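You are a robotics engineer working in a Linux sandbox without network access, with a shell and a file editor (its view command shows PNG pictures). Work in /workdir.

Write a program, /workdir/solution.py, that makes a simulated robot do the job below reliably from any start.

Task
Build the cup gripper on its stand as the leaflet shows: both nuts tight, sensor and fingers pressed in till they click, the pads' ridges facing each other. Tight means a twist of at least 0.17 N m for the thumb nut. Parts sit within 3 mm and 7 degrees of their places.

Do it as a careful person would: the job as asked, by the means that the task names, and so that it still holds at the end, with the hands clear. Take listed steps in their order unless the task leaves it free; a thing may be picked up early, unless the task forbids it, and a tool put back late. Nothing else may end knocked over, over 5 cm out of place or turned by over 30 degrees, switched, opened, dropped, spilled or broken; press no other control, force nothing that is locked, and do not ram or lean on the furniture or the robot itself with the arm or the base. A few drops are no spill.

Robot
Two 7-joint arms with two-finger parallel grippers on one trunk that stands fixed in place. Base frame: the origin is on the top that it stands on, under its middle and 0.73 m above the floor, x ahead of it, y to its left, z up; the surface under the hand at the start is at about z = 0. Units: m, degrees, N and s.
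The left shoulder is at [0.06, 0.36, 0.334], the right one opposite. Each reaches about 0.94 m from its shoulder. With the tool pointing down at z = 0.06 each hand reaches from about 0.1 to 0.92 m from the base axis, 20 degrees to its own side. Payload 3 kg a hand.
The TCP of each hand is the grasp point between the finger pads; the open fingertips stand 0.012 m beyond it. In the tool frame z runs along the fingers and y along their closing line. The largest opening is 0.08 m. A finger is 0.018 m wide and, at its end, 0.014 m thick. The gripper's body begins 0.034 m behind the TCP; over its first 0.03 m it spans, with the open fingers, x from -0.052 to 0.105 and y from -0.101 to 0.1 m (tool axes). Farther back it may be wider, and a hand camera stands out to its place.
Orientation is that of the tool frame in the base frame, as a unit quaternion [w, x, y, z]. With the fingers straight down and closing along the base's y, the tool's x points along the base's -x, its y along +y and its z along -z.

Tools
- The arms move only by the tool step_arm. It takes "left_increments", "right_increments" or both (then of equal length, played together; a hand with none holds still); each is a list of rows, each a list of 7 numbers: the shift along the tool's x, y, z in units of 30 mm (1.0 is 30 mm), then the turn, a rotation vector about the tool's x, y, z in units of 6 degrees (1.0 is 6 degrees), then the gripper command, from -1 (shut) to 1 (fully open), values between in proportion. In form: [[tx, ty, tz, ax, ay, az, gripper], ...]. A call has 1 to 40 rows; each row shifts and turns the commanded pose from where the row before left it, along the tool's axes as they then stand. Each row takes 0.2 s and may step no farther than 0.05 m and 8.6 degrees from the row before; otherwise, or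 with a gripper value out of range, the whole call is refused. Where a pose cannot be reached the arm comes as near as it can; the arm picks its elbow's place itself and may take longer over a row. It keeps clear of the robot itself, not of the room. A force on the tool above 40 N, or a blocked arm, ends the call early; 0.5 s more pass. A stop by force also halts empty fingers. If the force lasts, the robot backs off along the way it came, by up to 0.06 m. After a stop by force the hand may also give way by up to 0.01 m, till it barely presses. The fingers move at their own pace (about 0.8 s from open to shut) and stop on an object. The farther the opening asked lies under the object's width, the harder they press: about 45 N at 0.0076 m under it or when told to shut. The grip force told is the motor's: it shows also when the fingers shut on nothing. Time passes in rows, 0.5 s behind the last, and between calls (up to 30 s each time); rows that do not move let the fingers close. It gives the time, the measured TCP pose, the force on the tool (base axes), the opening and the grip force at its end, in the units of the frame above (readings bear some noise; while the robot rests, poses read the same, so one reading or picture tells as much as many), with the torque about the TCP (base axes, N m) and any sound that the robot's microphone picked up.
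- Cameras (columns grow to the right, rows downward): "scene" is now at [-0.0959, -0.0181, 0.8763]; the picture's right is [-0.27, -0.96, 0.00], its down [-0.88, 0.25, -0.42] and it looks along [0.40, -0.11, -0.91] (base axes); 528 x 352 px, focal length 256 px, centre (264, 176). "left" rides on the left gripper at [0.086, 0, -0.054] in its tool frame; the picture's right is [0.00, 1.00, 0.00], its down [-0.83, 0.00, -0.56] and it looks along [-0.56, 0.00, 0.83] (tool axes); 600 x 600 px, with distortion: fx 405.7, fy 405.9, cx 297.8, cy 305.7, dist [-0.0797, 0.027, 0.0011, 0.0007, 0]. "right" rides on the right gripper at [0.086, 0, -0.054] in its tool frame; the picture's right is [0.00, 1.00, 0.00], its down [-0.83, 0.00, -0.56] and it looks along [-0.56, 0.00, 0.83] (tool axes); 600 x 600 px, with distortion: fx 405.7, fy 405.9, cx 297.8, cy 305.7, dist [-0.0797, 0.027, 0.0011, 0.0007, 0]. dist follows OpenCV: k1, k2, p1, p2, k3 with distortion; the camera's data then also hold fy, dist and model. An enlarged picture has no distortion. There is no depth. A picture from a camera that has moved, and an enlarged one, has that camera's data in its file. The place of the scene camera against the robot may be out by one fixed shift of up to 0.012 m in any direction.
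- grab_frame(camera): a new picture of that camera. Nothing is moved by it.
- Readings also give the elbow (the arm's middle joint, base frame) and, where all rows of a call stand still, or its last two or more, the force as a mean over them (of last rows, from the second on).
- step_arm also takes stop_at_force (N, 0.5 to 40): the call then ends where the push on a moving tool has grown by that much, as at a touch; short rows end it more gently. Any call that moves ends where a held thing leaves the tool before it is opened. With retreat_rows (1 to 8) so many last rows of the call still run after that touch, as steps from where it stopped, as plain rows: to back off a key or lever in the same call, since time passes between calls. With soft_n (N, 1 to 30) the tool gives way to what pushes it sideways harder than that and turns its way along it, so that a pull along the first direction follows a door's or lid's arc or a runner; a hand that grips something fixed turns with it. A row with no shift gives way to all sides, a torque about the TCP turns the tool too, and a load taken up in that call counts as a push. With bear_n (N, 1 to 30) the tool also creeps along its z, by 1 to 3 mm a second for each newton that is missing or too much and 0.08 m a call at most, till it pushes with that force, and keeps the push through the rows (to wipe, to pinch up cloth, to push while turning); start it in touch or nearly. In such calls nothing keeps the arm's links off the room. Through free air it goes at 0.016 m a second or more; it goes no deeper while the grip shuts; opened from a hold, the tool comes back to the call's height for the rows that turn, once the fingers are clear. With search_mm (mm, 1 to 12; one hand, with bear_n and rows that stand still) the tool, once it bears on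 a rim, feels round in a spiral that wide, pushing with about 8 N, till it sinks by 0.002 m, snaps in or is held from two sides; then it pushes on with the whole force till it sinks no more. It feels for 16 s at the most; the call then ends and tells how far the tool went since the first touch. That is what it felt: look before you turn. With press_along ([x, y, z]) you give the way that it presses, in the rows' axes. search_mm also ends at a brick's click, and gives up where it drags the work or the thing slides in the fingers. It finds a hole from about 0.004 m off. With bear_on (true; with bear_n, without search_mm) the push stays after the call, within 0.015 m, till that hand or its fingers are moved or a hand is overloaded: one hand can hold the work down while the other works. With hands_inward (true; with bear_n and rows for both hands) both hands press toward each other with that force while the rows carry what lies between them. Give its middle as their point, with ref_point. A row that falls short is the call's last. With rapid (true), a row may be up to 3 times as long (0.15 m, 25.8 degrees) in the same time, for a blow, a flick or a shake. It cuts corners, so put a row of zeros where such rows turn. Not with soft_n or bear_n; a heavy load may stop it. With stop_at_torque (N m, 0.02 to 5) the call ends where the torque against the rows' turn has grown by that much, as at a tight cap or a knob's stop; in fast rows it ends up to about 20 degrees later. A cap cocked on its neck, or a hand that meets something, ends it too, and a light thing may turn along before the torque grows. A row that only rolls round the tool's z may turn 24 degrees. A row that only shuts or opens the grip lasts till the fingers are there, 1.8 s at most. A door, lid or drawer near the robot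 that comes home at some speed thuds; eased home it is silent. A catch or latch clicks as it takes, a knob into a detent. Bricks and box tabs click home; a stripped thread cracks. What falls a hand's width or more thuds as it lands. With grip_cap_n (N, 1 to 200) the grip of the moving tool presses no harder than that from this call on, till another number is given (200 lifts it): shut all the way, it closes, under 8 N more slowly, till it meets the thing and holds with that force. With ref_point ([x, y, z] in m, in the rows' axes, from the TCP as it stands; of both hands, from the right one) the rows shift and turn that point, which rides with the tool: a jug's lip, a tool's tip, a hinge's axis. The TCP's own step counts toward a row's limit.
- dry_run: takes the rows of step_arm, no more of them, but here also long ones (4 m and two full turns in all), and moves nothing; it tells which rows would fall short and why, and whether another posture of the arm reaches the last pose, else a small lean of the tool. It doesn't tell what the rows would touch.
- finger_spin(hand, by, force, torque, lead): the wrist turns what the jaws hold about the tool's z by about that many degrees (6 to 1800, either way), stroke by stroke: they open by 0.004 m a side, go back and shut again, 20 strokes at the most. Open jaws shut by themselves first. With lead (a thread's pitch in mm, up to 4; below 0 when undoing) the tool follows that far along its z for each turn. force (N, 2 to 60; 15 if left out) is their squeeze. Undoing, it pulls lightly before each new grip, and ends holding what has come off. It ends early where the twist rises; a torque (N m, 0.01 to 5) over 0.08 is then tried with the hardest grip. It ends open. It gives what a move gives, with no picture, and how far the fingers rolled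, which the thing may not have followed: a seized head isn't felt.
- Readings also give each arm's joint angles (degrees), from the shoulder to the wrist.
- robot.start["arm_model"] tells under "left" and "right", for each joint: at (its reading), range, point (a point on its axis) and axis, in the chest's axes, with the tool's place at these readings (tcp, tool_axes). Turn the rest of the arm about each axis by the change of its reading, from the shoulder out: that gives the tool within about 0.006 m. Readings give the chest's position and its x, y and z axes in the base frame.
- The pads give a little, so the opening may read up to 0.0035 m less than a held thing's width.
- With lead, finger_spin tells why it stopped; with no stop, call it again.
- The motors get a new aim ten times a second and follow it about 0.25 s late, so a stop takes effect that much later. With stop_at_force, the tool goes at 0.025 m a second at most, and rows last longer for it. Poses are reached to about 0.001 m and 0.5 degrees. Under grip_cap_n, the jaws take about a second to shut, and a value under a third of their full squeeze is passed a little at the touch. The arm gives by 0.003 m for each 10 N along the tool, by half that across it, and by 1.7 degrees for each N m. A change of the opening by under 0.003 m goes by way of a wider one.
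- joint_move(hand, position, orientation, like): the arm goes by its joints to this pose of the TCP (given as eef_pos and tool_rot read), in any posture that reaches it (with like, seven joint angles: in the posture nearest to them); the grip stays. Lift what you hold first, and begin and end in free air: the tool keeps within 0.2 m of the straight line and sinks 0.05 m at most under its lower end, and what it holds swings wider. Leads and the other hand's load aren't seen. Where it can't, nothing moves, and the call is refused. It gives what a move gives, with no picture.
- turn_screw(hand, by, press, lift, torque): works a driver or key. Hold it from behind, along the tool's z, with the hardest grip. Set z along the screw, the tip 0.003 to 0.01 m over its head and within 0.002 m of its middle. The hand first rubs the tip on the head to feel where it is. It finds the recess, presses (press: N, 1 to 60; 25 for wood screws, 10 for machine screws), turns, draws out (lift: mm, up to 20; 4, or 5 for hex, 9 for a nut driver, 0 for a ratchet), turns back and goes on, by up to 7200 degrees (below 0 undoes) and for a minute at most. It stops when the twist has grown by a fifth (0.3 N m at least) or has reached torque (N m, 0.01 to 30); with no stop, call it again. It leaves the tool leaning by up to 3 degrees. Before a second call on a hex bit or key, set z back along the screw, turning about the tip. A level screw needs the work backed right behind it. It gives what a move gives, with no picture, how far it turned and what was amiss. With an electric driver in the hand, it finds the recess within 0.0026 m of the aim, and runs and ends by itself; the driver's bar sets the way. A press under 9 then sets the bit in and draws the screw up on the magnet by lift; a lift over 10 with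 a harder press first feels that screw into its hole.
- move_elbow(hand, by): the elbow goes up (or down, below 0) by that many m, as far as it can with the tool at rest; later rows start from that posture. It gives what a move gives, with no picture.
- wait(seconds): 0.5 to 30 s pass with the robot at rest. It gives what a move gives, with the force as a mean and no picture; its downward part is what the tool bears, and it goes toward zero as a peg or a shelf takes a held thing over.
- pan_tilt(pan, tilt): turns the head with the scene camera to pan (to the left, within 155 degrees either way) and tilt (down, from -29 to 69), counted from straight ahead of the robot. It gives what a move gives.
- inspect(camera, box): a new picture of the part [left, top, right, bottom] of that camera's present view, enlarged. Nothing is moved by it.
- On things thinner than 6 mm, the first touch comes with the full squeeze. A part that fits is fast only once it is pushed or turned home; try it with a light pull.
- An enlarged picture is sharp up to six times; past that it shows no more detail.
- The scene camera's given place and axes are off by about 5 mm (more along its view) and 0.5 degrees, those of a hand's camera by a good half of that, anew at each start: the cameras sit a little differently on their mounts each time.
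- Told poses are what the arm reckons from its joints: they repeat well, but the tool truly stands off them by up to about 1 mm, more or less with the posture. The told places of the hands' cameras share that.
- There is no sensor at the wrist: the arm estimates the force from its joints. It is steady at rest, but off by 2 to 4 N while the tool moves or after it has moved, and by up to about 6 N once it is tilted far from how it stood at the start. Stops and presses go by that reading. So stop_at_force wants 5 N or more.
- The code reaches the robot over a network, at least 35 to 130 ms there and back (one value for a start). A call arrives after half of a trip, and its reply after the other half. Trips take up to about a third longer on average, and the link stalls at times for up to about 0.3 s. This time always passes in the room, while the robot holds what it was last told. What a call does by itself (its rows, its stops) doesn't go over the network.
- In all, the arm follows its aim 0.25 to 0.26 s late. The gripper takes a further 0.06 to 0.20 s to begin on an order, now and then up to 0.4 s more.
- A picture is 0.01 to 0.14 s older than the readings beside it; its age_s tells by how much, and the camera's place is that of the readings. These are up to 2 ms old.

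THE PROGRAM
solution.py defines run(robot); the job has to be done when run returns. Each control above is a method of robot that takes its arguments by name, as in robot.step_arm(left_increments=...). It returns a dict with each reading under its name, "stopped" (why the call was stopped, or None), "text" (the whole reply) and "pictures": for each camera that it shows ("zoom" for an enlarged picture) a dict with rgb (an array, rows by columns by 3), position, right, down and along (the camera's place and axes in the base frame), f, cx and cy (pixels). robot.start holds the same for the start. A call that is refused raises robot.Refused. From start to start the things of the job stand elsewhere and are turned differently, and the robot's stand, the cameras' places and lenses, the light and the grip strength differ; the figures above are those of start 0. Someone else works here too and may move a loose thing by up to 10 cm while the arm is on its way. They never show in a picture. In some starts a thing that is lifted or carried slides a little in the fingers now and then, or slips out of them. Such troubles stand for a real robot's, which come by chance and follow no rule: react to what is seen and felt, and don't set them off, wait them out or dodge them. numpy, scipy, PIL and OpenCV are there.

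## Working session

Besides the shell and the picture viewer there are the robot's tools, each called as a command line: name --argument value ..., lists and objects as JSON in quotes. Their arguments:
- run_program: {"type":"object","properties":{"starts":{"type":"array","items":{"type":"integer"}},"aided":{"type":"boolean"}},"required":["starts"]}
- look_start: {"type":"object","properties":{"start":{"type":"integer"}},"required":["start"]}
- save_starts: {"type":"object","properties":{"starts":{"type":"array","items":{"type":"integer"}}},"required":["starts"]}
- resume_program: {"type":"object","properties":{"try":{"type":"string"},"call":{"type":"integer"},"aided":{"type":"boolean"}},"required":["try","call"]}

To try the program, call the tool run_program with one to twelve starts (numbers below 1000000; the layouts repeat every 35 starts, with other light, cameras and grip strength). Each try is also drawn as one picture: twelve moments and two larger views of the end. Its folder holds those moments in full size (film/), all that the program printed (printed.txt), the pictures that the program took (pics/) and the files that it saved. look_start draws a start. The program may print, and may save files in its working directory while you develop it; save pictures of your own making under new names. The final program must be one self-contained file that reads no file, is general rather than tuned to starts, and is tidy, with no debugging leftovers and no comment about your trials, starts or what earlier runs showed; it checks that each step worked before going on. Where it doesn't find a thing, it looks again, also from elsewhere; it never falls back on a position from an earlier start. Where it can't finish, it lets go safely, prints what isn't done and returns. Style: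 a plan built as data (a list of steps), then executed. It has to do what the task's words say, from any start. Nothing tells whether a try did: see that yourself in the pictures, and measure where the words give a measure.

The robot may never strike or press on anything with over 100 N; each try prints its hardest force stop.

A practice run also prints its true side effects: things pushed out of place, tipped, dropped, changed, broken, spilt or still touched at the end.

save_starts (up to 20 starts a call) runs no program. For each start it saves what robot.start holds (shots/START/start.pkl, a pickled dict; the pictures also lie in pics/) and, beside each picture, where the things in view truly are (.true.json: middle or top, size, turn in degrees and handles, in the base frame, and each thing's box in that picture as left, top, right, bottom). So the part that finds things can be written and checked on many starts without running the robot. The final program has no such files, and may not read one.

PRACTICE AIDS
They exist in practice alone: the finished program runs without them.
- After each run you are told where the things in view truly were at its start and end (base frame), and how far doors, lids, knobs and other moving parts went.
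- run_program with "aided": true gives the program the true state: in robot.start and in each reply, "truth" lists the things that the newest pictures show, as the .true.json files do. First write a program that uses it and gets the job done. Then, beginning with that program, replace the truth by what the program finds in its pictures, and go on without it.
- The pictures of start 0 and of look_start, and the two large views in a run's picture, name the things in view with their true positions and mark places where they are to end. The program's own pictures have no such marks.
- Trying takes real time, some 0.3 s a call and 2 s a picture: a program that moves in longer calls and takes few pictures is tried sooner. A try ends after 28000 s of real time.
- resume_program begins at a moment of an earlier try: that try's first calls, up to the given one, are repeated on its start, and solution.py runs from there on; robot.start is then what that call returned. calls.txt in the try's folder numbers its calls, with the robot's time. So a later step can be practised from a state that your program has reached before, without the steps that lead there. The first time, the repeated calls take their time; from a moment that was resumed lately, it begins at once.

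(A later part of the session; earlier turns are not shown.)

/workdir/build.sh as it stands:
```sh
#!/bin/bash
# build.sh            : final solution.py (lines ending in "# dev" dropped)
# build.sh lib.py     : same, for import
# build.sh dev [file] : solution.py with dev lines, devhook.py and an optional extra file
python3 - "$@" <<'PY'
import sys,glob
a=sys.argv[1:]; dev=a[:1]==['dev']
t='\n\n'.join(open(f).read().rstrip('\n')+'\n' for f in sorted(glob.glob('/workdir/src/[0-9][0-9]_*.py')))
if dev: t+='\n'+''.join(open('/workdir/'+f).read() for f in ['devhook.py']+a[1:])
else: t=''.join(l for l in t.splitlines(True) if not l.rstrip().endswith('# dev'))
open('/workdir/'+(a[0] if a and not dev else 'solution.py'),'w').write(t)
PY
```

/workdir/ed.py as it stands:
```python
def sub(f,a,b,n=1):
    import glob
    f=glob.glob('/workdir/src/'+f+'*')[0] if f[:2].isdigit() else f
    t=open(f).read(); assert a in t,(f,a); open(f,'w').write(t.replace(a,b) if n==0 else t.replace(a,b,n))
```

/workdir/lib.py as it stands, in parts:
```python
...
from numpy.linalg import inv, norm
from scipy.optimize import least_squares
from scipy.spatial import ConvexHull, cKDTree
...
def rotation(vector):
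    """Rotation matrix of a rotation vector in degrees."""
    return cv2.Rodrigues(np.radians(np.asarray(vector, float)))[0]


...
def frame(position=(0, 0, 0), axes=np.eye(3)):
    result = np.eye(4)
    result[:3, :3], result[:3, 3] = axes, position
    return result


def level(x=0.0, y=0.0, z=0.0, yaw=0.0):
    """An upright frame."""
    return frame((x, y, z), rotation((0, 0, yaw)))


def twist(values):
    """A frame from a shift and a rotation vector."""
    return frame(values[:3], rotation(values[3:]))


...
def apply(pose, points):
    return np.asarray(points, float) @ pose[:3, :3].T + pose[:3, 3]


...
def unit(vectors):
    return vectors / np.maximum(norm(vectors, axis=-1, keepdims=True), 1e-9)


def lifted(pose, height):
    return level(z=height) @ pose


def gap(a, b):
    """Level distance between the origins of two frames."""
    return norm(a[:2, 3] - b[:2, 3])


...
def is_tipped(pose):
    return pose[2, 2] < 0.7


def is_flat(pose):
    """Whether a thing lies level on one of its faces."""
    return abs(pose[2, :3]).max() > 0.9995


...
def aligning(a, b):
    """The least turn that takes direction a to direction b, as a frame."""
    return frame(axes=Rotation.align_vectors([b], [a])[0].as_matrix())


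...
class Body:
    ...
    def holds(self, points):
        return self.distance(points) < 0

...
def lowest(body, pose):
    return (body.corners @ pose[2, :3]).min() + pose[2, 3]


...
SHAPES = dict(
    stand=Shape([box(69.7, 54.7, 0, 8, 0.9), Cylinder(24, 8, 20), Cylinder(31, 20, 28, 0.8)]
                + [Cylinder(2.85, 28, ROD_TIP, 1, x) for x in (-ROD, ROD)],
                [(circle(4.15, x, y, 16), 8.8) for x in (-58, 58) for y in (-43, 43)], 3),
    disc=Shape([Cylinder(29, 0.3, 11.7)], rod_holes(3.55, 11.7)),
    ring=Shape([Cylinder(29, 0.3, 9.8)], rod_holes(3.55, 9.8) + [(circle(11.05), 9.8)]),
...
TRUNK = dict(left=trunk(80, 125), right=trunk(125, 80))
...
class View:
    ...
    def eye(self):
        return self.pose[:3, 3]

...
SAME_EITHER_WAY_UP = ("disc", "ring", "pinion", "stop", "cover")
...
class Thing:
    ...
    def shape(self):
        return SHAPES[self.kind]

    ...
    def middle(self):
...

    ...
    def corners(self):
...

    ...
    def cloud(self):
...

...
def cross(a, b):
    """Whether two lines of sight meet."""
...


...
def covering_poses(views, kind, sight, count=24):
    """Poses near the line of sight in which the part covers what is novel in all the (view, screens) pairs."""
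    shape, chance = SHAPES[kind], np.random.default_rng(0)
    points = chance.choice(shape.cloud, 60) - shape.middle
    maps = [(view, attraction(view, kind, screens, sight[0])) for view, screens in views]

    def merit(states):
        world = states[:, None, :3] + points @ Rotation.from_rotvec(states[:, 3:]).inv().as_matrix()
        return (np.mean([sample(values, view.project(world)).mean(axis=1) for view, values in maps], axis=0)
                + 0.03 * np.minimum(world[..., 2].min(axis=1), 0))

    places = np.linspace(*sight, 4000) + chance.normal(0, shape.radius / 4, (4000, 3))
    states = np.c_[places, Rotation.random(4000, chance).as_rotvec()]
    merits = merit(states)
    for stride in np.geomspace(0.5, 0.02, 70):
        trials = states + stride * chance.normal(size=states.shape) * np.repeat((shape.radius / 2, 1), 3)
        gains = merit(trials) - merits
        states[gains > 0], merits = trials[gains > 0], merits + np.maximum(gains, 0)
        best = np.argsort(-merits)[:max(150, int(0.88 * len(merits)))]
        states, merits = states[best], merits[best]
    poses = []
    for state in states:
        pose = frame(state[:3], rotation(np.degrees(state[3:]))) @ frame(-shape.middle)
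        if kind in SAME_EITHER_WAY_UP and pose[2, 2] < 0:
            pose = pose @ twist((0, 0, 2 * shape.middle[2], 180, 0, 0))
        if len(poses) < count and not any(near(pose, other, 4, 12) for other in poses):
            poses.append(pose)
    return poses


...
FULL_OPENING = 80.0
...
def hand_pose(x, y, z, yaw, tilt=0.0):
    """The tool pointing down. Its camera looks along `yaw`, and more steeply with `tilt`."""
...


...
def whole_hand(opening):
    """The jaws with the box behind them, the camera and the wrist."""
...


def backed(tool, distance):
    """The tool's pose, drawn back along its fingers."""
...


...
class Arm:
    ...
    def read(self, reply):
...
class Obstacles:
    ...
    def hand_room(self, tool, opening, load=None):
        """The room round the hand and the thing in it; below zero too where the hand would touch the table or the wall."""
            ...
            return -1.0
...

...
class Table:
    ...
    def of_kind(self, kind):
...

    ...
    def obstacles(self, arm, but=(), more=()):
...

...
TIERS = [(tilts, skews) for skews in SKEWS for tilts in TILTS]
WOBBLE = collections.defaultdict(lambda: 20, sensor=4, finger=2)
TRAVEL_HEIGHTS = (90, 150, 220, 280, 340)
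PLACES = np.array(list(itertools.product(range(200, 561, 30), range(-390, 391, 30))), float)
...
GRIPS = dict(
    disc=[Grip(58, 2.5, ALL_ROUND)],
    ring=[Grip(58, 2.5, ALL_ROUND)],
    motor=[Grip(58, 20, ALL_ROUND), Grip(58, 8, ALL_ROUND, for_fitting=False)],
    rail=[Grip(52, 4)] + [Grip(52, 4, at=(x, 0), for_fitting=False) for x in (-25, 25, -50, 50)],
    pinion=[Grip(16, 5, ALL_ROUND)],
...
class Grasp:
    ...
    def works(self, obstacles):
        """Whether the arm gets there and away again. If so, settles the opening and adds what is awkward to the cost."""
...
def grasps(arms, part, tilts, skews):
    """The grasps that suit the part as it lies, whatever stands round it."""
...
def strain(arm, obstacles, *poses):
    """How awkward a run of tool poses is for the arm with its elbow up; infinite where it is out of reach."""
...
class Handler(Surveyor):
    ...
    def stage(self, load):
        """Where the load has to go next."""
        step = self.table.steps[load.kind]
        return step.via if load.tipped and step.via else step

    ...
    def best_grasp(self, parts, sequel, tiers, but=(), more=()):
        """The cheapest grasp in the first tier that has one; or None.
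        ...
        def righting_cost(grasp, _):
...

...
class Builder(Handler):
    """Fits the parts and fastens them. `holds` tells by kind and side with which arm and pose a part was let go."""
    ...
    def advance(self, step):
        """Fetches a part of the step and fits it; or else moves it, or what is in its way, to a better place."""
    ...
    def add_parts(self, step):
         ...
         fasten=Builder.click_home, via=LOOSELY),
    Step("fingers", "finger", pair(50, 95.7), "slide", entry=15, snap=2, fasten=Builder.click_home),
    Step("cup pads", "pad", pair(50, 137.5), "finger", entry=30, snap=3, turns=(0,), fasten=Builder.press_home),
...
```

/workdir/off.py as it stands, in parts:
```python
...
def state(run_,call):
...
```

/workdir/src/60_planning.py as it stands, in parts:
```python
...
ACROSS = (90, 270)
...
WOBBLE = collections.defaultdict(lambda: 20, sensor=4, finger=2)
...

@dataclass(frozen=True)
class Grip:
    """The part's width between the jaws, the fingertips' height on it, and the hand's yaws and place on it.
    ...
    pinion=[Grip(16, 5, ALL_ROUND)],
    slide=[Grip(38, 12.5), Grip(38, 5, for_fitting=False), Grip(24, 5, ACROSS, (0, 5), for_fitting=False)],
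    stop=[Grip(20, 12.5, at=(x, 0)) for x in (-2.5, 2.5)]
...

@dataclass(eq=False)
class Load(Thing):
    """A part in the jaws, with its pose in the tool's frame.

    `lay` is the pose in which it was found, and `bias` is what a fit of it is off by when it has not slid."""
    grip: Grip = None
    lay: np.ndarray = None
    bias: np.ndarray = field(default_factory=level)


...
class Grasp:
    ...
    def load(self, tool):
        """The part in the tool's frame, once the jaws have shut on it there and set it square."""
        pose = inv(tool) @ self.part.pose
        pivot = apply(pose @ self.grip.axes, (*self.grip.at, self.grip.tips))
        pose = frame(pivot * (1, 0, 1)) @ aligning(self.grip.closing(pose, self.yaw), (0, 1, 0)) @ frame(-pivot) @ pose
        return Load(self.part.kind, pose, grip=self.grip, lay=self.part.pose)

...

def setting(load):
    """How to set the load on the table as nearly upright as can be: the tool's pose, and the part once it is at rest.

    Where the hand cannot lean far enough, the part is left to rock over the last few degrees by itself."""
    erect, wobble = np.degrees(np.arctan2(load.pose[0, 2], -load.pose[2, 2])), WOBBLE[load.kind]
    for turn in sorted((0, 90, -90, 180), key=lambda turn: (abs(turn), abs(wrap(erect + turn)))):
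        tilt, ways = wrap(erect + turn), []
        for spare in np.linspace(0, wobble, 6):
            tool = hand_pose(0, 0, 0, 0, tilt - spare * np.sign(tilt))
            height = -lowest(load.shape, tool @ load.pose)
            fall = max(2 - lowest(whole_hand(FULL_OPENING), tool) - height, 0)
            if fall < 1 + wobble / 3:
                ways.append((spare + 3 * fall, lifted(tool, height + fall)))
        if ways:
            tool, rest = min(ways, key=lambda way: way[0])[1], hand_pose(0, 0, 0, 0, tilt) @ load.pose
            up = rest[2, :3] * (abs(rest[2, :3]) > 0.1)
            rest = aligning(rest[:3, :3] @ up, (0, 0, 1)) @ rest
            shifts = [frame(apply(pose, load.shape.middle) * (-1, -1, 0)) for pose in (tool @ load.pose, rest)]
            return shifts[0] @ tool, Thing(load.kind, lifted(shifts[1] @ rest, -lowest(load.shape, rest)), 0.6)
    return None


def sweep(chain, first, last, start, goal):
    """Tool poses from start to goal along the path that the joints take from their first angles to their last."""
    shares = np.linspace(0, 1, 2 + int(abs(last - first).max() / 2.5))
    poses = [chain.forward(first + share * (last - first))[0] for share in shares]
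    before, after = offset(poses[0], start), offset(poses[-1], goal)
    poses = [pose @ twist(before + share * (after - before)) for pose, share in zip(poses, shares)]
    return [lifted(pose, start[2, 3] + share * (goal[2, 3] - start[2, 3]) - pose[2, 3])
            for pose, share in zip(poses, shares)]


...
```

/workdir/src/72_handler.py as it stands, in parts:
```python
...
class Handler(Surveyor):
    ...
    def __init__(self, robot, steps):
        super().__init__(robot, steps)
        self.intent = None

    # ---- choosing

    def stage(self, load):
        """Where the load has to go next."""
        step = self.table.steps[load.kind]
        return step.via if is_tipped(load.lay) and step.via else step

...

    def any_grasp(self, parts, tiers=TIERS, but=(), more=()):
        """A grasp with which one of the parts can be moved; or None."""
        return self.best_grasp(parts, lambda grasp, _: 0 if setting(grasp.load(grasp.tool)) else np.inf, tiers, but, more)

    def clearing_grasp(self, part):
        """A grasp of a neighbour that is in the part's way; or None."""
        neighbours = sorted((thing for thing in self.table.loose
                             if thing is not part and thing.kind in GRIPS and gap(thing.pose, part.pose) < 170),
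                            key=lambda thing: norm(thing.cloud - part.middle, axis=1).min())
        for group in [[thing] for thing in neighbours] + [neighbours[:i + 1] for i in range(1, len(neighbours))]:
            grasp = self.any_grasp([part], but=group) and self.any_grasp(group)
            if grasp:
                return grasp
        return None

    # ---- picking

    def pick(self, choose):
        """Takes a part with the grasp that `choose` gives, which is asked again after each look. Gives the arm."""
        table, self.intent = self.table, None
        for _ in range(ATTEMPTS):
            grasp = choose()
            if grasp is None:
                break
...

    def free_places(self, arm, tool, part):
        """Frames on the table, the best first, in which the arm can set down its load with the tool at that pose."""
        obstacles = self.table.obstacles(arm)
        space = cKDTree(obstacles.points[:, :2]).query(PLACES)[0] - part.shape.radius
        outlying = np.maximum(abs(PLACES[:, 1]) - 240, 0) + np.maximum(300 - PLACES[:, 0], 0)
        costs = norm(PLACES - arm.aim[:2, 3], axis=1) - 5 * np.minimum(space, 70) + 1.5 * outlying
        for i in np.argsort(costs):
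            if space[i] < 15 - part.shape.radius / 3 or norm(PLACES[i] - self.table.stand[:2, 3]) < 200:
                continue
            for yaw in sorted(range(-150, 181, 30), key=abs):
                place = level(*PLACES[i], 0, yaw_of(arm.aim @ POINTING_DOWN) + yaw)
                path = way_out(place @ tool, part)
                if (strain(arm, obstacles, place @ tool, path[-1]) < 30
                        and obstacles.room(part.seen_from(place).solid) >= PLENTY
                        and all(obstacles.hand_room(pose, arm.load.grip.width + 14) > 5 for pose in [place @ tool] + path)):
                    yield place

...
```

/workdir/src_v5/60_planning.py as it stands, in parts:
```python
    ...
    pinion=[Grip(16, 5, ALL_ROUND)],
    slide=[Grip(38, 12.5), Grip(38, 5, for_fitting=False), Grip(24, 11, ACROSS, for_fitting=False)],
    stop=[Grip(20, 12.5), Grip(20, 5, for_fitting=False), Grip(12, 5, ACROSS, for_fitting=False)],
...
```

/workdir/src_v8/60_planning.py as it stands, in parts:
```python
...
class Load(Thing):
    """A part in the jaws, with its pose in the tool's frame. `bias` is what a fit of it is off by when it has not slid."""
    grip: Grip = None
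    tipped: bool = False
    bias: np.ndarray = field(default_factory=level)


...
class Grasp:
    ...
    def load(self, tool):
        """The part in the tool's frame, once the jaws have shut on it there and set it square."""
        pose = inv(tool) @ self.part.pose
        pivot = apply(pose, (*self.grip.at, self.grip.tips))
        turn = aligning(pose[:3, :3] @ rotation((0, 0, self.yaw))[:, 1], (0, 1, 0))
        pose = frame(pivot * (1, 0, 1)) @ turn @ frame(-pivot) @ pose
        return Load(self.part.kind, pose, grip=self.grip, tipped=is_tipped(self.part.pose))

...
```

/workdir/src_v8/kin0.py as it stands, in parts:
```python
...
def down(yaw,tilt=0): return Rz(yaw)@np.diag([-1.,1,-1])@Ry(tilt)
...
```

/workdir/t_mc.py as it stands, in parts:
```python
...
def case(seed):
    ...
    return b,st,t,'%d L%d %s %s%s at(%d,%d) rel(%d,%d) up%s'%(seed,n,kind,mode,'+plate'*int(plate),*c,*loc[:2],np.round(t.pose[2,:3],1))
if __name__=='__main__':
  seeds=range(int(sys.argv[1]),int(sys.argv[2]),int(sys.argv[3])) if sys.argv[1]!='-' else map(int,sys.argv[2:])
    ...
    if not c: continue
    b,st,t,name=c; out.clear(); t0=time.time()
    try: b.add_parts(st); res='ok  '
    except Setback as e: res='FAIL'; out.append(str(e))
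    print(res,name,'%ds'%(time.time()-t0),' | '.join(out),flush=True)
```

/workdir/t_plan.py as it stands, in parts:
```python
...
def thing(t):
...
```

```bash
cd /workdir; export OMP_NUM_THREADS=1; python3 - <<'E'
from ed import sub
import re
sub('60','''    """A part in the jaws, with its pose in the tool's frame.

    `lay` is the pose in which it was found, and `bias` is what a fit of it is off by when it has not slid."""
    grip: Grip = None
    lay: np.ndarray = None
''','''    """A part in the jaws, with its pose in the tool's frame. `bias` is what a fit of it is off by when it has not slid."""
    grip: Grip = None
    tipped: bool = False
''')
sub('60','lay=self.part.pose)','tipped=is_tipped(self.part.pose))')
sub('72','is_tipped(load.lay) and','load.tipped and')
sub('60','@dataclass(frozen=True)\nclass Grip','@dataclass(eq=False)\nclass Grip')
t=open('src/60_planning.py').read()
a=t.index('def setting(load):'); b=t.index('def sweep(')
t=t[:a]+'''def resting_tilts(load):
    """The hand's tilts at which its load would lie firmly on the table: the most upright way first."""
    tilts = np.arange(-180, 180, 0.5)
    ups = np.c_[np.sin(np.radians(tilts)), 0 * tilts, -np.cos(np.radians(tilts))] @ load.pose[:3, :3]
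    heights = (ups @ (load.shape.cloud.mean(axis=0) - load.shape.corners).T).max(axis=1)
    erectness = abs(ups[:, 2]) if load.kind in SAME_EITHER_WAY_UP else ups[:, 2]
    order = np.lexsort((abs(tilts), -np.round(3 * erectness)))
    return tilts[order][(heights <= minimum_filter1d(heights, 13, mode="wrap"))[order] & (abs(tilts[order]) < 110)]


def setting(load):
    """How to set the load on the table as nearly upright as can be: the tool's pose, and the part once it is at rest.

    Where the hand cannot lean far enough, the part is left to rock over the last few degrees by itself."""
    for tilt in resting_tilts(load):
        rest, ways = hand_pose(0, 0, 0, 0, tilt) @ load.pose, []
        rest = right_way_up(load.kind, aligning(rest[:3, :3] @ (rest[2, :3] * (abs(rest[2, :3]) > 0.045)), (0, 0, 1)) @ rest)
        wobble = 6 if is_tipped(rest) else WOBBLE[load.kind]
        for spare in np.linspace(0, wobble, 6):
            tool = hand_pose(0, 0, 0, 0, tilt - spare * np.sign(tilt))
            height = -lowest(load.shape, tool @ load.pose)
            fall = max(2 - lowest(whole_hand(FULL_OPENING), tool) - height, 0)
            if fall < 1 + wobble / 3:
                ways.append((spare + 3 * fall, lifted(tool, height + fall)))
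        if ways:
            tool = min(ways, key=lambda way: way[0])[1]
            shifts = [frame(apply(pose, load.shape.middle) * (-1, -1, 0)) for pose in (tool @ load.pose, rest)]
            return shifts[0] @ tool, Thing(load.kind, lifted(shifts[1] @ rest, -lowest(load.shape, rest)), 0.6)
    return None


'''+t[b:]
open('src/60_planning.py','w').write(t)
sub('00','from scipy.optimize','from scipy.ndimage import minimum_filter1d\nfrom scipy.optimize')
sub('35','''@dataclass(eq=False)
class Thing:''','''def right_way_up(kind, pose):
    """The pose; turned over if it is upside down and that makes no difference to the part."""
    flip = kind in SAME_EITHER_WAY_UP and pose[2, 2] < 0
    return pose @ twist((0, 0, 2 * SHAPES[kind].middle[2], 180, 0, 0)) if flip else pose


@dataclass(eq=False)
class Thing:''')
sub('37','''        pose = frame(state[:3], rotation(np.degrees(state[3:]))) @ frame(-shape.middle)
        if kind in SAME_EITHER_WAY_UP and pose[2, 2] < 0:
            pose = pose @ twist((0, 0, 2 * shape.middle[2], 180, 0, 0))
''','''        pose = right_way_up(kind, frame(state[:3], rotation(np.degrees(state[3:]))) @ frame(-shape.middle))
''')
sub('60','Grip(24, 5, ACROSS, (0, 5), for_fitting=False)]','Grip(24, 11, ACROSS, for_fitting=False)]')
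sub('80','entry=15, snap=2, fasten=Builder.click_home','entry=15, snap=2, lean=47, fasten=Builder.click_home')
sub('t_mc.py',"    b,st,t,name=c;","    signal.alarm(100); b,st,t,name=c;")
sub('t_mc.py',"    print(res,name","    except TimeoutError: res='SLOW'\n    print(res,name")
sub('t_mc.py',"if __name__","import signal\ndef late(*a): raise TimeoutError\nsignal.signal(signal.SIGALRM,late)\nif __name__")
E
./build.sh lib.py; cat > /tmp/a.py <<'E'
import sys; sys.path.insert(0,'/workdir')
from t_mc import *
import cProfile,pstats
b,st,t,name=case(46); print(name,flush=True)
signal.alarm(40)
pr=cProfile.Profile(); pr.enable()
try: b.add_parts(st)
except TimeoutError: pass
pr.disable(); print(out); pstats.Stats(pr).sort_stats('cumtime').print_stats(22)
E
(python3 /tmp/a.py | cut -c1-150 | tail -32) & timeout 300 python3 t_mc.py - 5 12 13 22 23 30 39 45 | cut -c1-300; wait
```

```text
ok   5 L23 slide stand at(227,145) rel(-5,129) up[-0.4 -0.9 -0. ] 14s PUT slide(244,174)r t0 s0->(320,-60) z-0.0 | PUT slide(336,-31)r t12 s0->(260,-60) z1.0
46 L17 sensor origin at(517,-40) rel(112,-155) up[-0.  0. -1.]
[]
         7922038 function calls (7878486 primitive calls) in 39.996 seconds

   Ordered by: cumulative time
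   List reduced from 300 to 22 due to restriction <22>

   ncalls  tottime  percall  cumtime  percall filename:lineno(function)
        1    0.000    0.000   40.001   40.001 <string>:2379(add_parts)
        1    0.000    0.000   40.001   40.001 /workdir/t_plan.py:32(attempt)
        1    0.000    0.000   40.001   40.001 <string>:2387(<lambda>)
        1    0.000    0.000   40.001   40.001 <string>:2363(advance)
        8    0.073    0.009   39.884    4.986 <string>:1899(best_grasp)
        3    0.001    0.000   39.518   13.173 <string>:1920(useful_grasp)
     4245    0.148    0.000   37.803    0.009 <string>:1463(works)
        1    0.000    0.000   32.253   32.253 <string>:2359(hand_with)
        1    0.000    0.000   32.253   32.253 <string>:1952(pick)
        2    0.000    0.000   32.171   16.085 <string>:2365(choose)
82152/38648    0.070    0.000   32.164    0.001 {built-in method builtins.min}
    56366    0.088    0.000   32.113    0.001 <string>:1469(<genexpr>)
    46817    0.229    0.000   32.050    0.001 <string>:1233(hand_room)
    45486    5.467    0.000   31.145    0.001 <string>:1220(room)
    95508    4.973    0.000   21.251    0.000 <string>:215(distance)
    95508   12.438    0.000   12.438    0.000 {method 'reduceat' of 'numpy.ufunc' objects}
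        2    0.000    0.000    7.806    3.903 {built-in method builtins.next}
        1    0.000    0.000    7.740    7.740 <string>:2062(put_down)
        1    0.000    0.000    7.738    7.738 <string>:2054(handy_place)
        1    0.000    0.000    7.738    7.738 <string>:2059(<genexpr>)
   354000    4.234    0.000    4.234    0.000 {method 'reduce' of 'numpy.ufunc' objects}
   204546    0.120    0.000    4.127    0.000 {method 'min' of 'numpy.ndarray' objects}

Traceback (most recent call last):
  File "/workdir/t_mc.py", line 34, in <module>
    try: b.add_parts(st); res='ok  '
         ~~~~~~~~~~~^^^^
  File "<string>", line 2387, in add_parts
  File "/workdir/t_plan.py", line 33, in attempt
    try: action()
         ~~~~~~^^
  File "<string>", line 2387, in <lambda>
  File "<string>", line 2369, in advance
  File "<string>", line 2361, in hand_with
  File "<string>", line 1956, in pick
  File "<string>", line 2367, in choose
  File "<string>", line 1937, in any_grasp
  File "<string>", line 1905, in best_grasp
  File "<string>", line 1500, in grasps
  File "<string>", line 1483, in spare_grips
TypeError: can't multiply sequence by non-int of type 'numpy.bool'
```

```bash
cd /workdir; export OMP_NUM_THREADS=1; python3 - <<'E'
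from ed import sub
sub('60','closings[:2] = [unit(np.cross(closings[2], up))] * is_tipped(part.pose)','closings[:2] = [unit(np.cross(closings[2], up))] if is_tipped(part.pose) else []')
sub('60','''        own = apply(inv(self.tool), self.part.cloud)
        for slack in (14, 8, 5):
''','''        if width + 4 > FULL_OPENING or obstacles.hand_room(self.tool, min(width + 5, FULL_OPENING)) <= 0:
            return False
        for slack in (14, 8, 5):
''')
sub('60','if room <= 0 or self.opening < width + 4 or whole_hand(round(self.opening)).holds(own).any():','if room <= 0 or whole_hand(round(self.opening)).holds(apply(inv(self.tool), self.part.cloud)).any():')
sub('72','''                cost = sequel(grasp, around) if grasp.works(around) else np.inf
                if cost < np.inf:
''','''                cost = sequel(grasp, around)
                if cost < np.inf and grasp.works(around):
''')
E
./build.sh lib.py; (timeout 400 python3 t_mc.py - 46 12 13 22 | cut -c1-300) & timeout 400 python3 t_mc.py - 23 30 39 45 27 | cut -c1-300; wait
```

```text
ok   23 L1 slide way at(169,126) rel(23,194) up[-0.4 -0.9 -0. ] 0s PUT slide(201,118)r t12 s0->(290,-90) z1.0
FAIL 30 L3 finger way+plate at(405,88) rel(-12,-45) up[ 0.   1.  -0.1] 7s !fingers: no way to take the part was found | no way to take the part was found
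ok   39 L34 slide way at(246,-71) rel(-118,110) up[1. 0. 0.] 2s PUT slide(249,-82)l t0 s0->(320,-210) z-0.0 | slide(327,-217)r t50 s0 | PUT slide(327,-217)r t50 s0->(320,-210) z1.0
FAIL 45 L32 nut way at(373,-171) rel(-120,-14) up[-0.6  0.1  0.8] 1s !thumb nuts: no way to take the part was found | no way to take the part was found
SLOW 27 L0 nut origin at(475,-153) rel(-4,-114) up[-0.  0. -1.] 100s PUT nut(475,-153)r t12 s0->(470,30) z-1.0 | PUT nut(470,30)r t0 s0->(470,30) z-1.0 | PUT nut(470,30)r t0 s0->(470,30) z-1.0 | PUT nut(470,30)r t0 s0->(470,30) z-1.0 | PUT nut(470,30)r t0 s0->(470,30) z-1.0 | PUT nut(470,30)r t0 s0-
SLOW 46 L17 sensor origin at(517,-40) rel(112,-155) up[-0.  0. -1.] 100s PUT sensor(517,-40)r t0 s0->(470,30) z-1.0 | PUT sensor(470,30)r t0 s0->(470,30) z-1.0 | PUT sensor(470,30)r t0 s0->(470,30) z-1.0 | PUT sensor(470,30)r t0 s0->(470,30) z-1.0
ok   12 L21 sensor stand at(260,38) rel(-8,99) up[-0.9  0.5  0. ] 13s PUT sensor(257,53)l t0 s0->(410,240) z0.0 | sensor(404,225)l t45 s0 | perched drop 5 lean 45
ok   13 L31 finger stand at(502,265) rel(114,-146) up[ 0.   1.  -0.1] 1s PUT finger(495,300)l t12 s0->(470,330) z0.0 | finger(463,365)l t45 s0
SLOW 22 L26 slide origin at(329,-120) rel(-107,-17) up[1. 0. 0.] 100s PUT finger(346,-192)l t0 s0->(440,-180) z1.0 | PUT finger(440,-180)l t0 s0->(440,-180) z1.0 | PUT finger(440,-180)l t0 s0->(440,-180) z1.0 | PUT finger(440,-180)l t0 s0->(440,-180) z1.0 | PUT finger(440,-180)l t0 s0->(440,-180) z1
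```

```bash
cd /workdir; export OMP_NUM_THREADS=1; python3 - <<'E'
from ed import sub
sub('60','wobble = 6 if is_tipped(rest) else WOBBLE[load.kind]','wobble = WOBBLE if is_tipped(rest) else SLENDER.get(load.kind, WOBBLE)')
sub('60','WOBBLE = collections.defaultdict(lambda: 20, sensor=4, finger=2)','WOBBLE = 20\nSLENDER = dict(sensor=4, finger=2)')
sub('60','Where the hand cannot lean far enough, the part is left to rock over the last few degrees by itself."""','Where the hand cannot lean far enough, the part is left to rock over the last degrees (fewer, if it is slender)."""')
t=open('src/72_handler.py').read()
a=t.index('    def clearing_grasp'); b=t.index('    # ---- picking')
t=t[:a]+'''    def clearing_grasp(self, part):
        """A grasp of a neighbour that is in the part's way; or None."""
        neighbours = {thing for thing in self.table.loose
                      if thing is not part and thing.kind in GRIPS and gap(thing.pose, part.pose) < 200}
        wanted = self.any_grasp([part], but=neighbours)
        return wanted and self.any_grasp([thing for thing in neighbours
                                          if not wanted.works(self.table.obstacles(wanted.arm, {part} | neighbours - {thing}))])

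'''+t[b:]
open('src/72_handler.py','w').write(t)
sub('72','''    def free_places(self, arm, tool, part):
        """Frames on the table, the best first, in which the arm can set down its load with the tool at that pose."""
        obstacles = self.table.obstacles(arm)
''','''    def free_places(self, arm, tool, part):
        """Frames on the table, the best first, in which the arm can set down its load with the tool at that pose.

        They leave room round the stand, and round a part that is `shut_in`."""
        obstacles = self.table.obstacles(arm)
        kept_free = [self.table.stand] + [thing.pose for thing in self.table.loose if thing in self.shut_in]
''')
sub('72','or norm(PLACES[i] - self.table.stand[:2, 3]) < 200:','or min(gap(level(*PLACES[i]), pose) for pose in kept_free) < 200:')
sub('72','''        wanted = self.any_grasp([part], but=neighbours)
''','''        wanted, self.shut_in = self.any_grasp([part], but=neighbours), [part]
''')
sub('72','        self.intent = None\n\n    # ---- choosing','        self.intent, self.shut_in = None, []\n\n    # ---- choosing')
E
./build.sh lib.py; cat > t_top.py <<'E'
# top view of MC cases: python3 t_top.py seeds...
from t_mc import *
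def top(b,t,name,half=260):
    im=np.full((2*half,2*half,3),255,'u1'); c=t.middle[:2]; T=b.table
    def px(P): return np.int32(np.c_[half-(P[:,1]-c[1]),half-(P[:,0]-c[0])])
    S=[(o.corners[:,2].max() if 0 else apply(o.pose,s.corners)[:,2].max(),o,s) for o in T.loose+T.assembly+[T.leaflet] for s in o.shape.solids]+[(s.top,None,s) for s in TRUNK['left'].solids]
    for z,o,s in sorted(S,key=lambda r:r[0]):
        h=cv2.convexHull(px(apply(o.pose if o else np.eye(4),s.corners))); g=int(max(230-1.5*z,0)); cv2.fillConvexPoly(im,h,(g,g,g)); cv2.polylines(im,[h],1,(0,0,0))
    for s in t.shape.solids: cv2.polylines(im,[cv2.convexHull(px(apply(t.pose,s.corners)))],1,(0,0,255),2)
    for o in T.loose: cv2.putText(im,o.kind,tuple(px(o.middle[None])[0].tolist()),0,.4,(255,0,0))
    cv2.putText(im,name,(2,14),0,.42,(0,120,0)); return im
if __name__=='__main__':
    I=[top(c[0],c[2],c[3]) for c in map(case,map(int,sys.argv[1:]))]; I+=[0*I[0]]*(-len(I)%3)
    cv2.imwrite('/tmp/m.jpg',np.vstack([np.hstack(I[i:i+3]) for i in range(0,len(I),3)]))
E
sed -i 's/signal.alarm(100)/signal.alarm(70)/' t_mc.py
(timeout 560 python3 t_mc.py 22 400 2 > mc2a.txt) & timeout 560 python3 t_mc.py 27 400 2 > mc2b.txt; wait; cat mc2?.txt | wc -l; grep -hv "^ok" mc2?.txt | cut -c1-260
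```

```text
328
FAIL 30 L3 finger way+plate at(405,88) rel(-12,-45) up[ 0.   1.  -0.1] 14s !fingers: no way to take the part was found | no way to take the part was found
FAIL 190 L10 rail origin at(374,112) rel(163,-16) up[0. 1. 0.] 5s PUT rail(375,122)l t0 s0->(410,180) z-0.0 | PUT rail(410,189)l t0 s0->(410,180) z-0.0 | PUT rail(410,189)l t0 s0->(410,180) z-0.0 | PUT rail(410,189)l t0 s0->(410,180) z-0.0 | PUT rail(410,189)l
FAIL 224 L28 rail origin at(223,0) rel(-134,114) up[0. 1. 0.] 11s PUT rail(215,2)r t0 s0->(260,-60) z0.0 | PUT rail(251,-56)r t0 s0->(260,-90) z0.0 | PUT rail(254,-82)r t12 s0->(260,-90) z-0.0 | PUT rail(254,-82)r t12 s0->(260,-90) z-0.0 | PUT rail(254,-82)r t
FAIL 294 L4 slide way at(134,-138) rel(-190,227) up[-0.4 -0.9 -0. ] 54s PUT slide(114,-164)l t0 s0->(290,-240) z-0.0 | PUT slide(269,-265)l t0 s0->(290,-240) z-0.0 | PUT slide(269,-265)l t0 s0->(290,-240) z-0.0 | PUT slide(269,-265)l t0 s0->(290,-240) z-0.0 | 
FAIL 330 L17 stop stand at(367,-240) rel(-87,-5) up[-1.  0.  0.] 20s PUT finger(483,-322)r t0 s0->(410,60) z1.0 | !end stops: no way to take the part was found | no way to take the part was found
FAIL 45 L32 nut way at(373,-171) rel(-120,-14) up[-0.6  0.1  0.8] 1s !thumb nuts: no way to take the part was found | no way to take the part was found
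FAIL 107 L3 slide way at(-38,-179) rel(-279,399) up[-0.4 -0.9 -0. ] 48s !toothed slides: no way to take the part was found | no way to take the part was found
FAIL 147 L2 nut stand+plate at(325,6) rel(47,39) up[-0.6  0.1  0.8] 2s !thumb nuts: no way to take the part was found | no way to take the part was found
FAIL 167 L26 finger way+plate at(333,-73) rel(-60,-22) up[ 0.   1.  -0.1] 12s !fingers: no way to take the part was found | no way to take the part was found
FAIL 231 L7 nut stand at(386,34) rel(82,-27) up[-0.  0. -1.] 5s !thumb nuts: no way to take the part was found | no way to take the part was found<string>:1551: RuntimeWarning: invalid value encountered in arccos
<string>:1551: RuntimeWarning: invalid value encountered in arccos
```

```bash
cd /workdir; export OMP_NUM_THREADS=1; python3 t_top.py 30 330 45 147 167 231; sed -n 1551p lib.py; cat mc2?.txt | awk '{n=gsub(/PUT/,"PUT"); c[n]++} END{for(k in c) print k,c[k]}' | sort -n; grep -h "PUT.*PUT.*PUT" mc2?.txt | grep "^ok" | cut -c1-330
```

```text
        lean = np.degrees(np.arccos(min(-tool[2, 2], 1)))
0 85
1 116
2 104
3 20
16 2
32 1
ok   22 L26 slide origin at(329,-120) rel(-107,-17) up[1. 0. 0.] 22s PUT finger(346,-192)l t0 s0->(380,180) z1.0 | slide(319,-124)l t36 s30 | PUT slide(319,-124)l t36 s30->(560,-360) z0.0 | slide(567,-351)r t50 s0 | PUT slide(567,-351)r t50 s0->(560,-360) z1.0
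ok   96 L28 nut stand at(415,95) rel(-37,-76) up[-0.  0. -1.] 6s PUT nut(415,95)l t22 s0->(440,-60) z-0.0 | PUT nut(432,-63)l t0 s0->(410,-60) z0.8 | PUT nut(407,-63)l t0 s0->(410,-60) z1.0
ok   108 L0 slide way at(318,-276) rel(-127,42) up[-0.2  0.  -1. ] 4s PUT slide(294,-297)l t0 s15->(260,30) z-1.0 | PUT slide(229,14)l t12 s0->(260,30) z-0.0 | PUT slide(237,57)r t12 s0->(260,60) z1.0
ok   130 L25 nut origin at(330,-197) rel(-149,28) up[-1.   0.1  0. ] 5s nut(322,-196)r t36 s0 | PUT nut(322,-196)r t36 s0->(320,150) z0.0 | PUT nut(324,156)r t0 s0->(320,150) z0.8 | PUT nut(322,154)r t0 s0->(320,150) z1.0
ok   180 L8 nut way at(165,-139) rel(-185,197) up[-0.  0. -1.] 8s PUT nut(165,-139)l t22 s0->(530,-270) z-0.0 | PUT nut(522,-271)l t0 s0->(530,-240) z0.8 | PUT nut(525,-241)l t0 s0->(530,-240) z1.0
ok   194 L32 stop stand at(389,37) rel(88,-30) up[-1.  0.  0.] 15s PUT cover(384,97)l t0 s0->(410,240) z1.0 | stop(398,32)l t50 s0 | PUT stop(398,32)l t50 s0->(470,150) z0.0 | PUT stop(480,150)r t22 s0->(470,120) z1.0
ok   226 L31 slide stand at(492,176) rel(25,-135) up[-0.2  0.  -1. ] 3s PUT slide(479,148)l t24 s0->(350,-60) z-1.0 | slide(324,-78)l t56 s0 | PUT slide(324,-78)l t56 s0->(380,-120) z-0.0 | slide(415,-127)r t36 s0 | PUT slide(415,-127)r t36 s0->(320,-60) z1.0
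ok   244 L34 slide way at(257,41) rel(-5,100) up[-0.4 -0.9 -0. ] 3s PUT slide(266,73)l t12 s0->(470,240) z-0.0 | PUT slide(479,271)l t12 s0->(470,239) z0.0 | PUT slide(445,266)l t12 s0->(470,240) z1.0
ok   282 L26 nut origin at(153,-238) rel(-225,157) up[-0.  0. -1.] 3s PUT nut(153,-238)l t22 s0->(380,180) z0.0 | PUT nut(379,187)l t12 s0->(380,180) z0.8 | PUT nut(382,184)l t0 s0->(380,180) z1.0
ok   300 L1 nut way at(337,-58) rel(-160,25) up[-0.  0. -1.] 3s PUT nut(337,-58)r t22 s0->(320,-120) z0.0 | PUT nut(313,-114)l t0 s0->(320,-120) z0.8 | PUT nut(319,-124)l t0 s0->(320,-120) z1.0
ok   304 L26 pad stand at(295,110) rel(123,17) up[1. 0. 0.] 3s PUT pad(296,127)r t22 s0->(320,210) z-0.0 | PUT pad(329,224)r t12 s0->(320,210) z-0.0 | PUT pad(335,217)r t12 s0->(440,150) z1.0
ok   316 L0 nut origin at(437,-145) rel(2,-75) up[-0.  0. -1.] 5s PUT nut(437,-145)r t12 s0->(470,30) z-1.0 | PUT nut(470,30)r t22 s0->(470,60) z-0.0 | PUT nut(466,67)r t0 s0->(470,59) z0.8 | nut(467,64)l t36 s0
ok   328 L9 slide origin at(236,-342) rel(-390,127) up[-0.2  0.  -1. ] 2s PUT slide(204,-339)l t22 s0->(290,-240) z-1.0 | slide(261,-253)r t56 s0 | PUT slide(261,-253)r t56 s0->(290,-270) z-0.0 | PUT slide(318,-247)l t12 s0->(260,-240) z1.0
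ok   27 L0 nut origin at(475,-153) rel(-4,-114) up[-0.  0. -1.] 7s PUT nut(475,-153)r t12 s0->(470,30) z-1.0 | PUT nut(470,30)r t22 s0->(470,60) z-0.0 | PUT nut(466,67)r t0 s0->(470,60) z0.8 | nut(467,64)l t36 s0
ok   53 L26 motor stand at(407,88) rel(101,-95) up[-0.4  0.4 -0.8] 10s PUT motor(416,99)l t0 s0->(230,210) z0.0 | PUT motor(223,186)r t0 s0->(230,210) z0.0 | PUT motor(206,216)r t0 s0->(560,-330) z1.0
ok   61 L14 nut stand+plate at(406,113) rel(63,-48) up[-1.   0.1  0. ] 5s nut(410,120)l t56 s0 | PUT nut(410,120)l t56 s0->(440,240) z0.0 | PUT nut(446,244)l t0 s0->(440,240) z0.8 | PUT nut(444,242)l t0 s0->(440,240) z1.0
ok   125 L15 slide way at(205,72) rel(-78,151) up[-0.2  0.  -1. ] 2s PUT slide(228,93)l t0 s0->(200,0) z-1.0 | slide(223,21)l t56 s0 | PUT slide(223,21)l t56 s0->(320,-120) z0.0 | PUT slide(289,-138)l t12 s0->(290,-240) z1.0
ok   159 L30 slide way at(294,-90) rel(-142,65) up[-0.2  0.  -1. ] 8s PUT slide(318,-110)r t24 s0->(290,-180) z-1.0 | slide(319,-169)r t56 s0 | PUT slide(319,-169)r t56 s0->(350,-390) z0.0 | PUT slide(321,-411)l t12 s0->(230,-150) z1.0
ok   191 L3 pinion stand at(349,-12) rel(-113,10) up[-0.7 -0.7  0. ] 11s PUT slide(342,-59)r t0 s0->(380,-270) z1.0 | pinion(346,-15)r t45 s0 | PUT pinion(346,-15)r t45 s0->(350,-120) z0.0 | PUT pinion(346,-123)r t22 s0->(380,-120) z1.0
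ok   299 L28 nut origin at(329,-222) rel(-355,7) up[-0.  0. -1.] 4s PUT nut(329,-222)r t22 s0->(380,-270) z0.0 | PUT nut(384,-276)l t0 s0->(350,-270) z0.8 | PUT nut(354,-267)l t0 s0->(380,-270) z1.0
```

View /tmp/m.jpg

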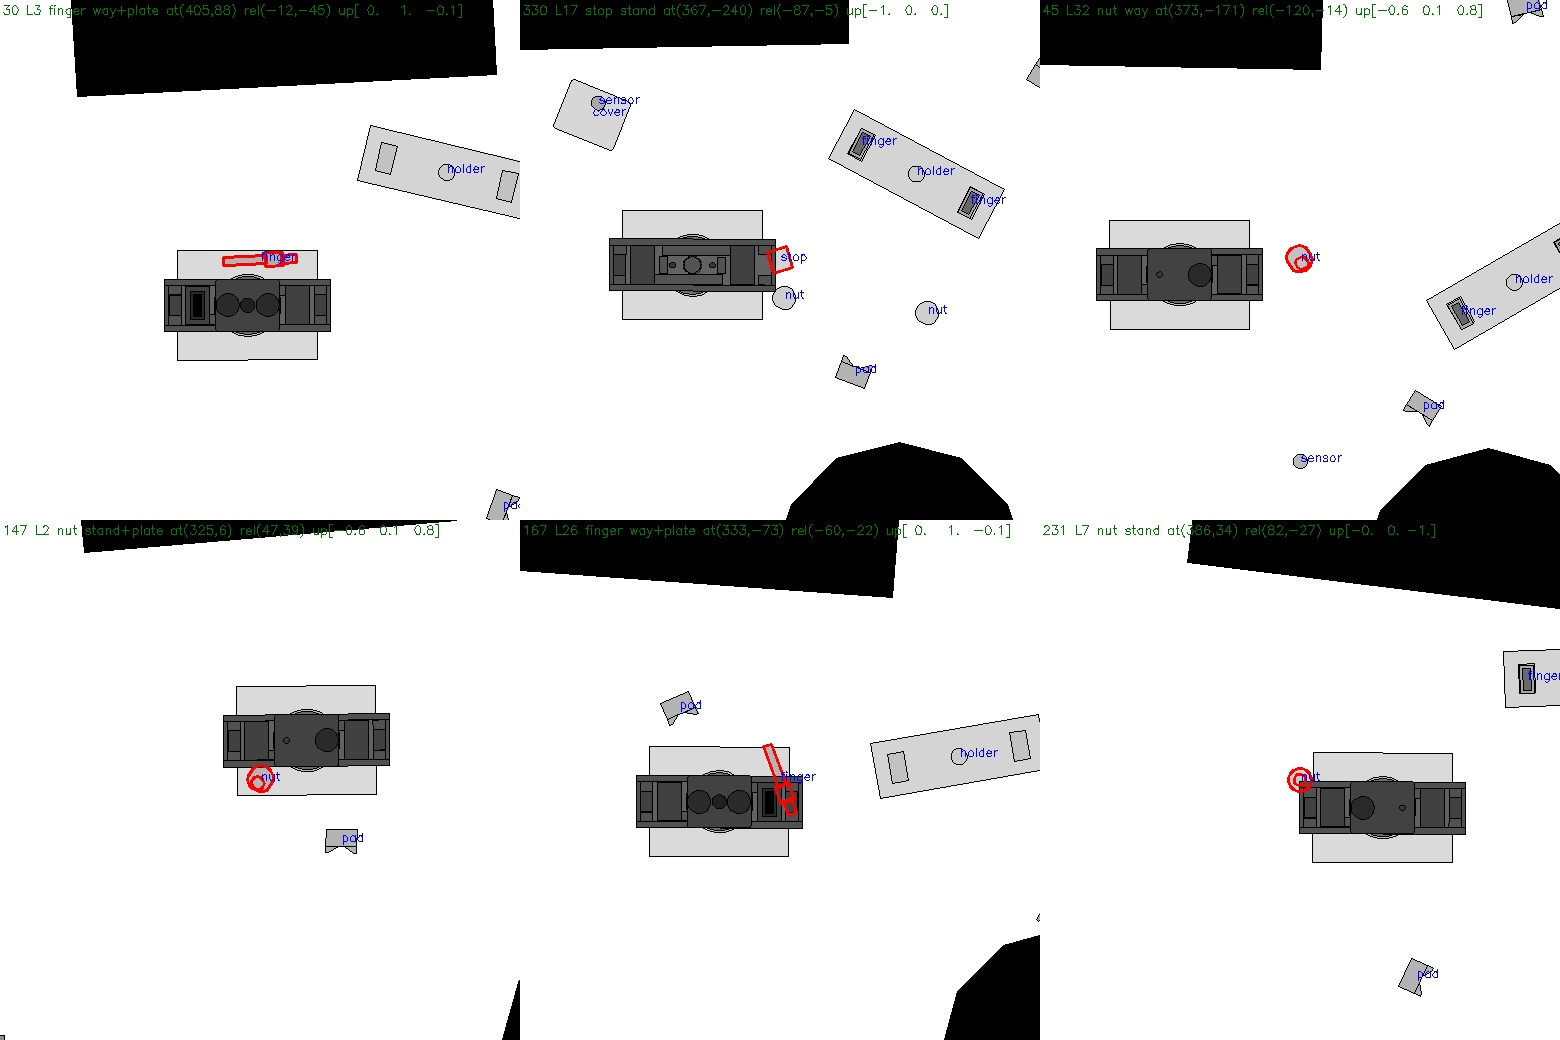

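```bash
cd /workdir; export OMP_NUM_THREADS=1; python3 - <<'E'
from ed import sub
sub('60','lean = np.degrees(np.arccos(min(-tool[2, 2], 1)))','lean = np.degrees(np.arccos(np.clip(-tool[2, 2], -1, 1)))')
sub('60','if is_tipped(part.pose) else []','if abs(closings[2][2]) < 0.99 else []')
sub('72','''        def righting_cost(grasp, _):
            way = setting(grasp.load(grasp.tool))
            erectness = way[1].pose[2, 2] if way else -1
            return 100 * (1 - erectness) if erectness > grasp.part.pose[2, 2] + 0.25 else np.inf

        return (self.best_grasp(parts, fitting_cost, tiers)
                or self.best_grasp([part for part in parts if is_tipped(part.pose)], righting_cost, tiers))
''','''        def righting(gain):
            def cost(grasp, _):
                way = setting(grasp.load(grasp.tool))
                return 0 if way and way[1].pose[2, 2] > min(grasp.part.pose[2, 2] + gain, 0.99) else np.inf

            return self.best_grasp([part for part in parts if is_tipped(part.pose)], cost, tiers)

        return self.best_grasp(parts, fitting_cost, tiers) or righting(1) or righting(0.3)
''')
E
./build.sh lib.py; cat > /tmp/a.py <<'E'
import sys; sys.path.insert(0,'/workdir')
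from t_mc import *
b,st,t,name=case(45); print(name,flush=True)
C=collections.Counter()
for tier in TIERS:
    for g in grasps(b.arms,t,tier):
        ob=b.table.obstacles(g.arm,[t]); 
        r=min(ob.hand_room(backed(g.tool,w),g.grip.width+5) for w in (0,20,45,70))
        if r>0: print(tier.spare,g.arm.name,g.yaw,g.skew,g.tilt,round(r,1),whole_hand(round(g.grip.width+14)).holds(apply(inv(g.tool),t.cloud)).any(),strain(g.arm,ob,g.tool),setting(g.load(g.tool)) is not None,g.works(ob))
        C[tier.spare,g.tilt]+=1
print(C)
E
python3 /tmp/a.py | head -30 | cut -c1-400;  timeout 400 python3 t_mc.py - 294 45 147 96 | cut -c1-400
```

```text
45 L32 nut way at(373,-171) rel(-120,-14) up[-0.6  0.1  0.8]
True left 0 30 45 0.7 False 5.279003681700192 True True
True right 0 30 45 0.7 False inf True False
True left 180 30 -22 1.8 False inf True False
True right 180 30 -22 1.8 False inf True False
Counter({(True, 0): 44, (True, 12): 44, (True, 24): 44, (True, -12): 44, (True, 36): 44, (True, 45): 44, (True, -22): 44, (True, 50): 44, (True, 56): 28, (False, 0): 24, (False, 12): 24, (False, 24): 24, (False, -12): 24, (False, 36): 24, (False, 45): 24, (False, -22): 24, (False, 50): 24})
SLOW 294 L4 slide way at(134,-138) rel(-190,227) up[-0.4 -0.9 -0. ] 70s PUT slide(114,-164)l t0 s0->(290,-240) z-0.0 | PUT slide(269,-265)l t0 s0->(290,-240) z-0.0 | PUT slide(269,-265)l t0 s0->(290,-240) z-0.0 | PUT slide(269,-265)l t0 s0->(290,-240) z-0.0 | PUT slide(269,-265)l t0 s0->(290,-240) z-0.0 | PUT slide(269,-265)l t0 s0->(290,-240) z-0.0 | PUT slide(269,-265)l t0 s0->(290,-240) z0.0 | 
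ok   45 L32 nut way at(373,-171) rel(-120,-14) up[-0.6  0.1  0.8] 5s nut(369,-174)l t45 s30 | PUT nut(369,-174)l t45 s30->(500,-240) z0.8 | PUT nut(495,-242)l t0 s0->(500,-240) z1.0
ok   147 L2 nut stand+plate at(325,6) rel(47,39) up[-0.6  0.1  0.8] 5s nut(321,9)r t50 s15 | PUT nut(321,9)r t50 s15->(290,150) z0.8 | nut(291,154)l t36 s0
ok   96 L28 nut stand at(415,95) rel(-37,-76) up[-0.  0. -1.] 3s PUT nut(415,95)l t22 s0->(320,-90) z0.0 | PUT nut(327,-92)l t0 s0->(320,-90) z0.8 | nut(324,-91)r t36 s0
```

```bash
cd /workdir; export OMP_NUM_THREADS=1; python3 - <<'E'
from ed import sub
t=open('src/72_handler.py').read()
a=t.index('        def righting(gain):'); b=t.index('    def any_grasp')
t=t[:a]+'''        def righting_cost(grasp, _):
            way = setting(grasp.load(grasp.tool))
            return 0 if way and posture(way[1].pose) > posture(grasp.part.pose) else np.inf

        return (self.best_grasp(parts, fitting_cost, tiers)
                or self.best_grasp([part for part in parts if posture(part.pose) < 1], righting_cost, tiers))

'''+t[b:]
open('src/72_handler.py','w').write(t)
sub('10','''def is_flat(pose):''','''def posture(pose):
    """1 for a thing that stands upright, 0 for one on its side and -1 for one that is upside down."""
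    return np.digitize(pose[2, 2], (-0.5, 0.9)) - 1


def is_flat(pose):''')
E
./build.sh lib.py; cat > /tmp/a.py <<'E'
import sys; sys.path.insert(0,'/workdir')
from t_mc import *
b,st,t,name=case(294); print(name,flush=True)
b.advance(st); t=b.table.of_kind('slide')[0]; print(out,t.pose)
for tier in TIERS[:3]:
    for g in grasps(b.arms[:1],t,tier):
        L=g.load(g.tool); w=setting(L); ob=b.table.obstacles(g.arm,[t])
        print(g.grip.width,g.yaw,g.tilt,resting_tilts(L),w and w[1].pose[2,:3],g.works(ob))
E
python3 /tmp/a.py | head -40 | cut -c1-400
```

```text
294 L4 slide way at(134,-138) rel(-190,227) up[-0.4 -0.9 -0. ]
['PUT slide(114,-164)l t0 s0->(290,-240) z-0.0'] [[   0.78   -0.33   -0.53  269.09]
 [   0.49   -0.2     0.85 -265.95]
 [  -0.39   -0.92   -0.     22.34]
 [   0.      0.      0.      1.  ]]
24 90 0 [-90.   0.  90.] [-0. -1.  0.] False
24 270 0 [ 90.   0. -90.] [-0. -1. -0.] False
24 90 12 [-78.  12. 102.] [-0. -1.  0.] False
24 270 12 [102.  12. -78.] [-0. -1.  0.] False
24 90 24 [-66.  24.] [-0. -1. -0.] False
24 270 24 [ 24. -66.] [-0. -1. -0.] False
24 90 -12 [-102.  -12.   78.] [-0. -1. -0.] False
24 270 -12 [  78.  -12. -102.] [ 0. -0.  1.] False
24 90 36 [-54.  36.] [ 0. -0.  1.] False
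24 270 36 [ 36. -54.] [-0. -1. -0.] False
24 90 45 [-45.  45.] [-0. -0.  1.] False
24 270 45 [ 45. -45.] [-0. -1. -0.] False
24 90 -22 [-22.  68.] [ 0. -1. -0.] False
24 270 -22 [ 68. -22.] [ 0. -0.  1.] False
24 90 50 [-40.  50.] [0. 0. 1.] False
24 270 50 [ 50. -40.] [ 0. -1.  0.] False
24 90 56 [-34.  56.] [ 0. -0.  1.] False
24 270 56 [ 56. -34.] [-0. -1.  0.] False
```

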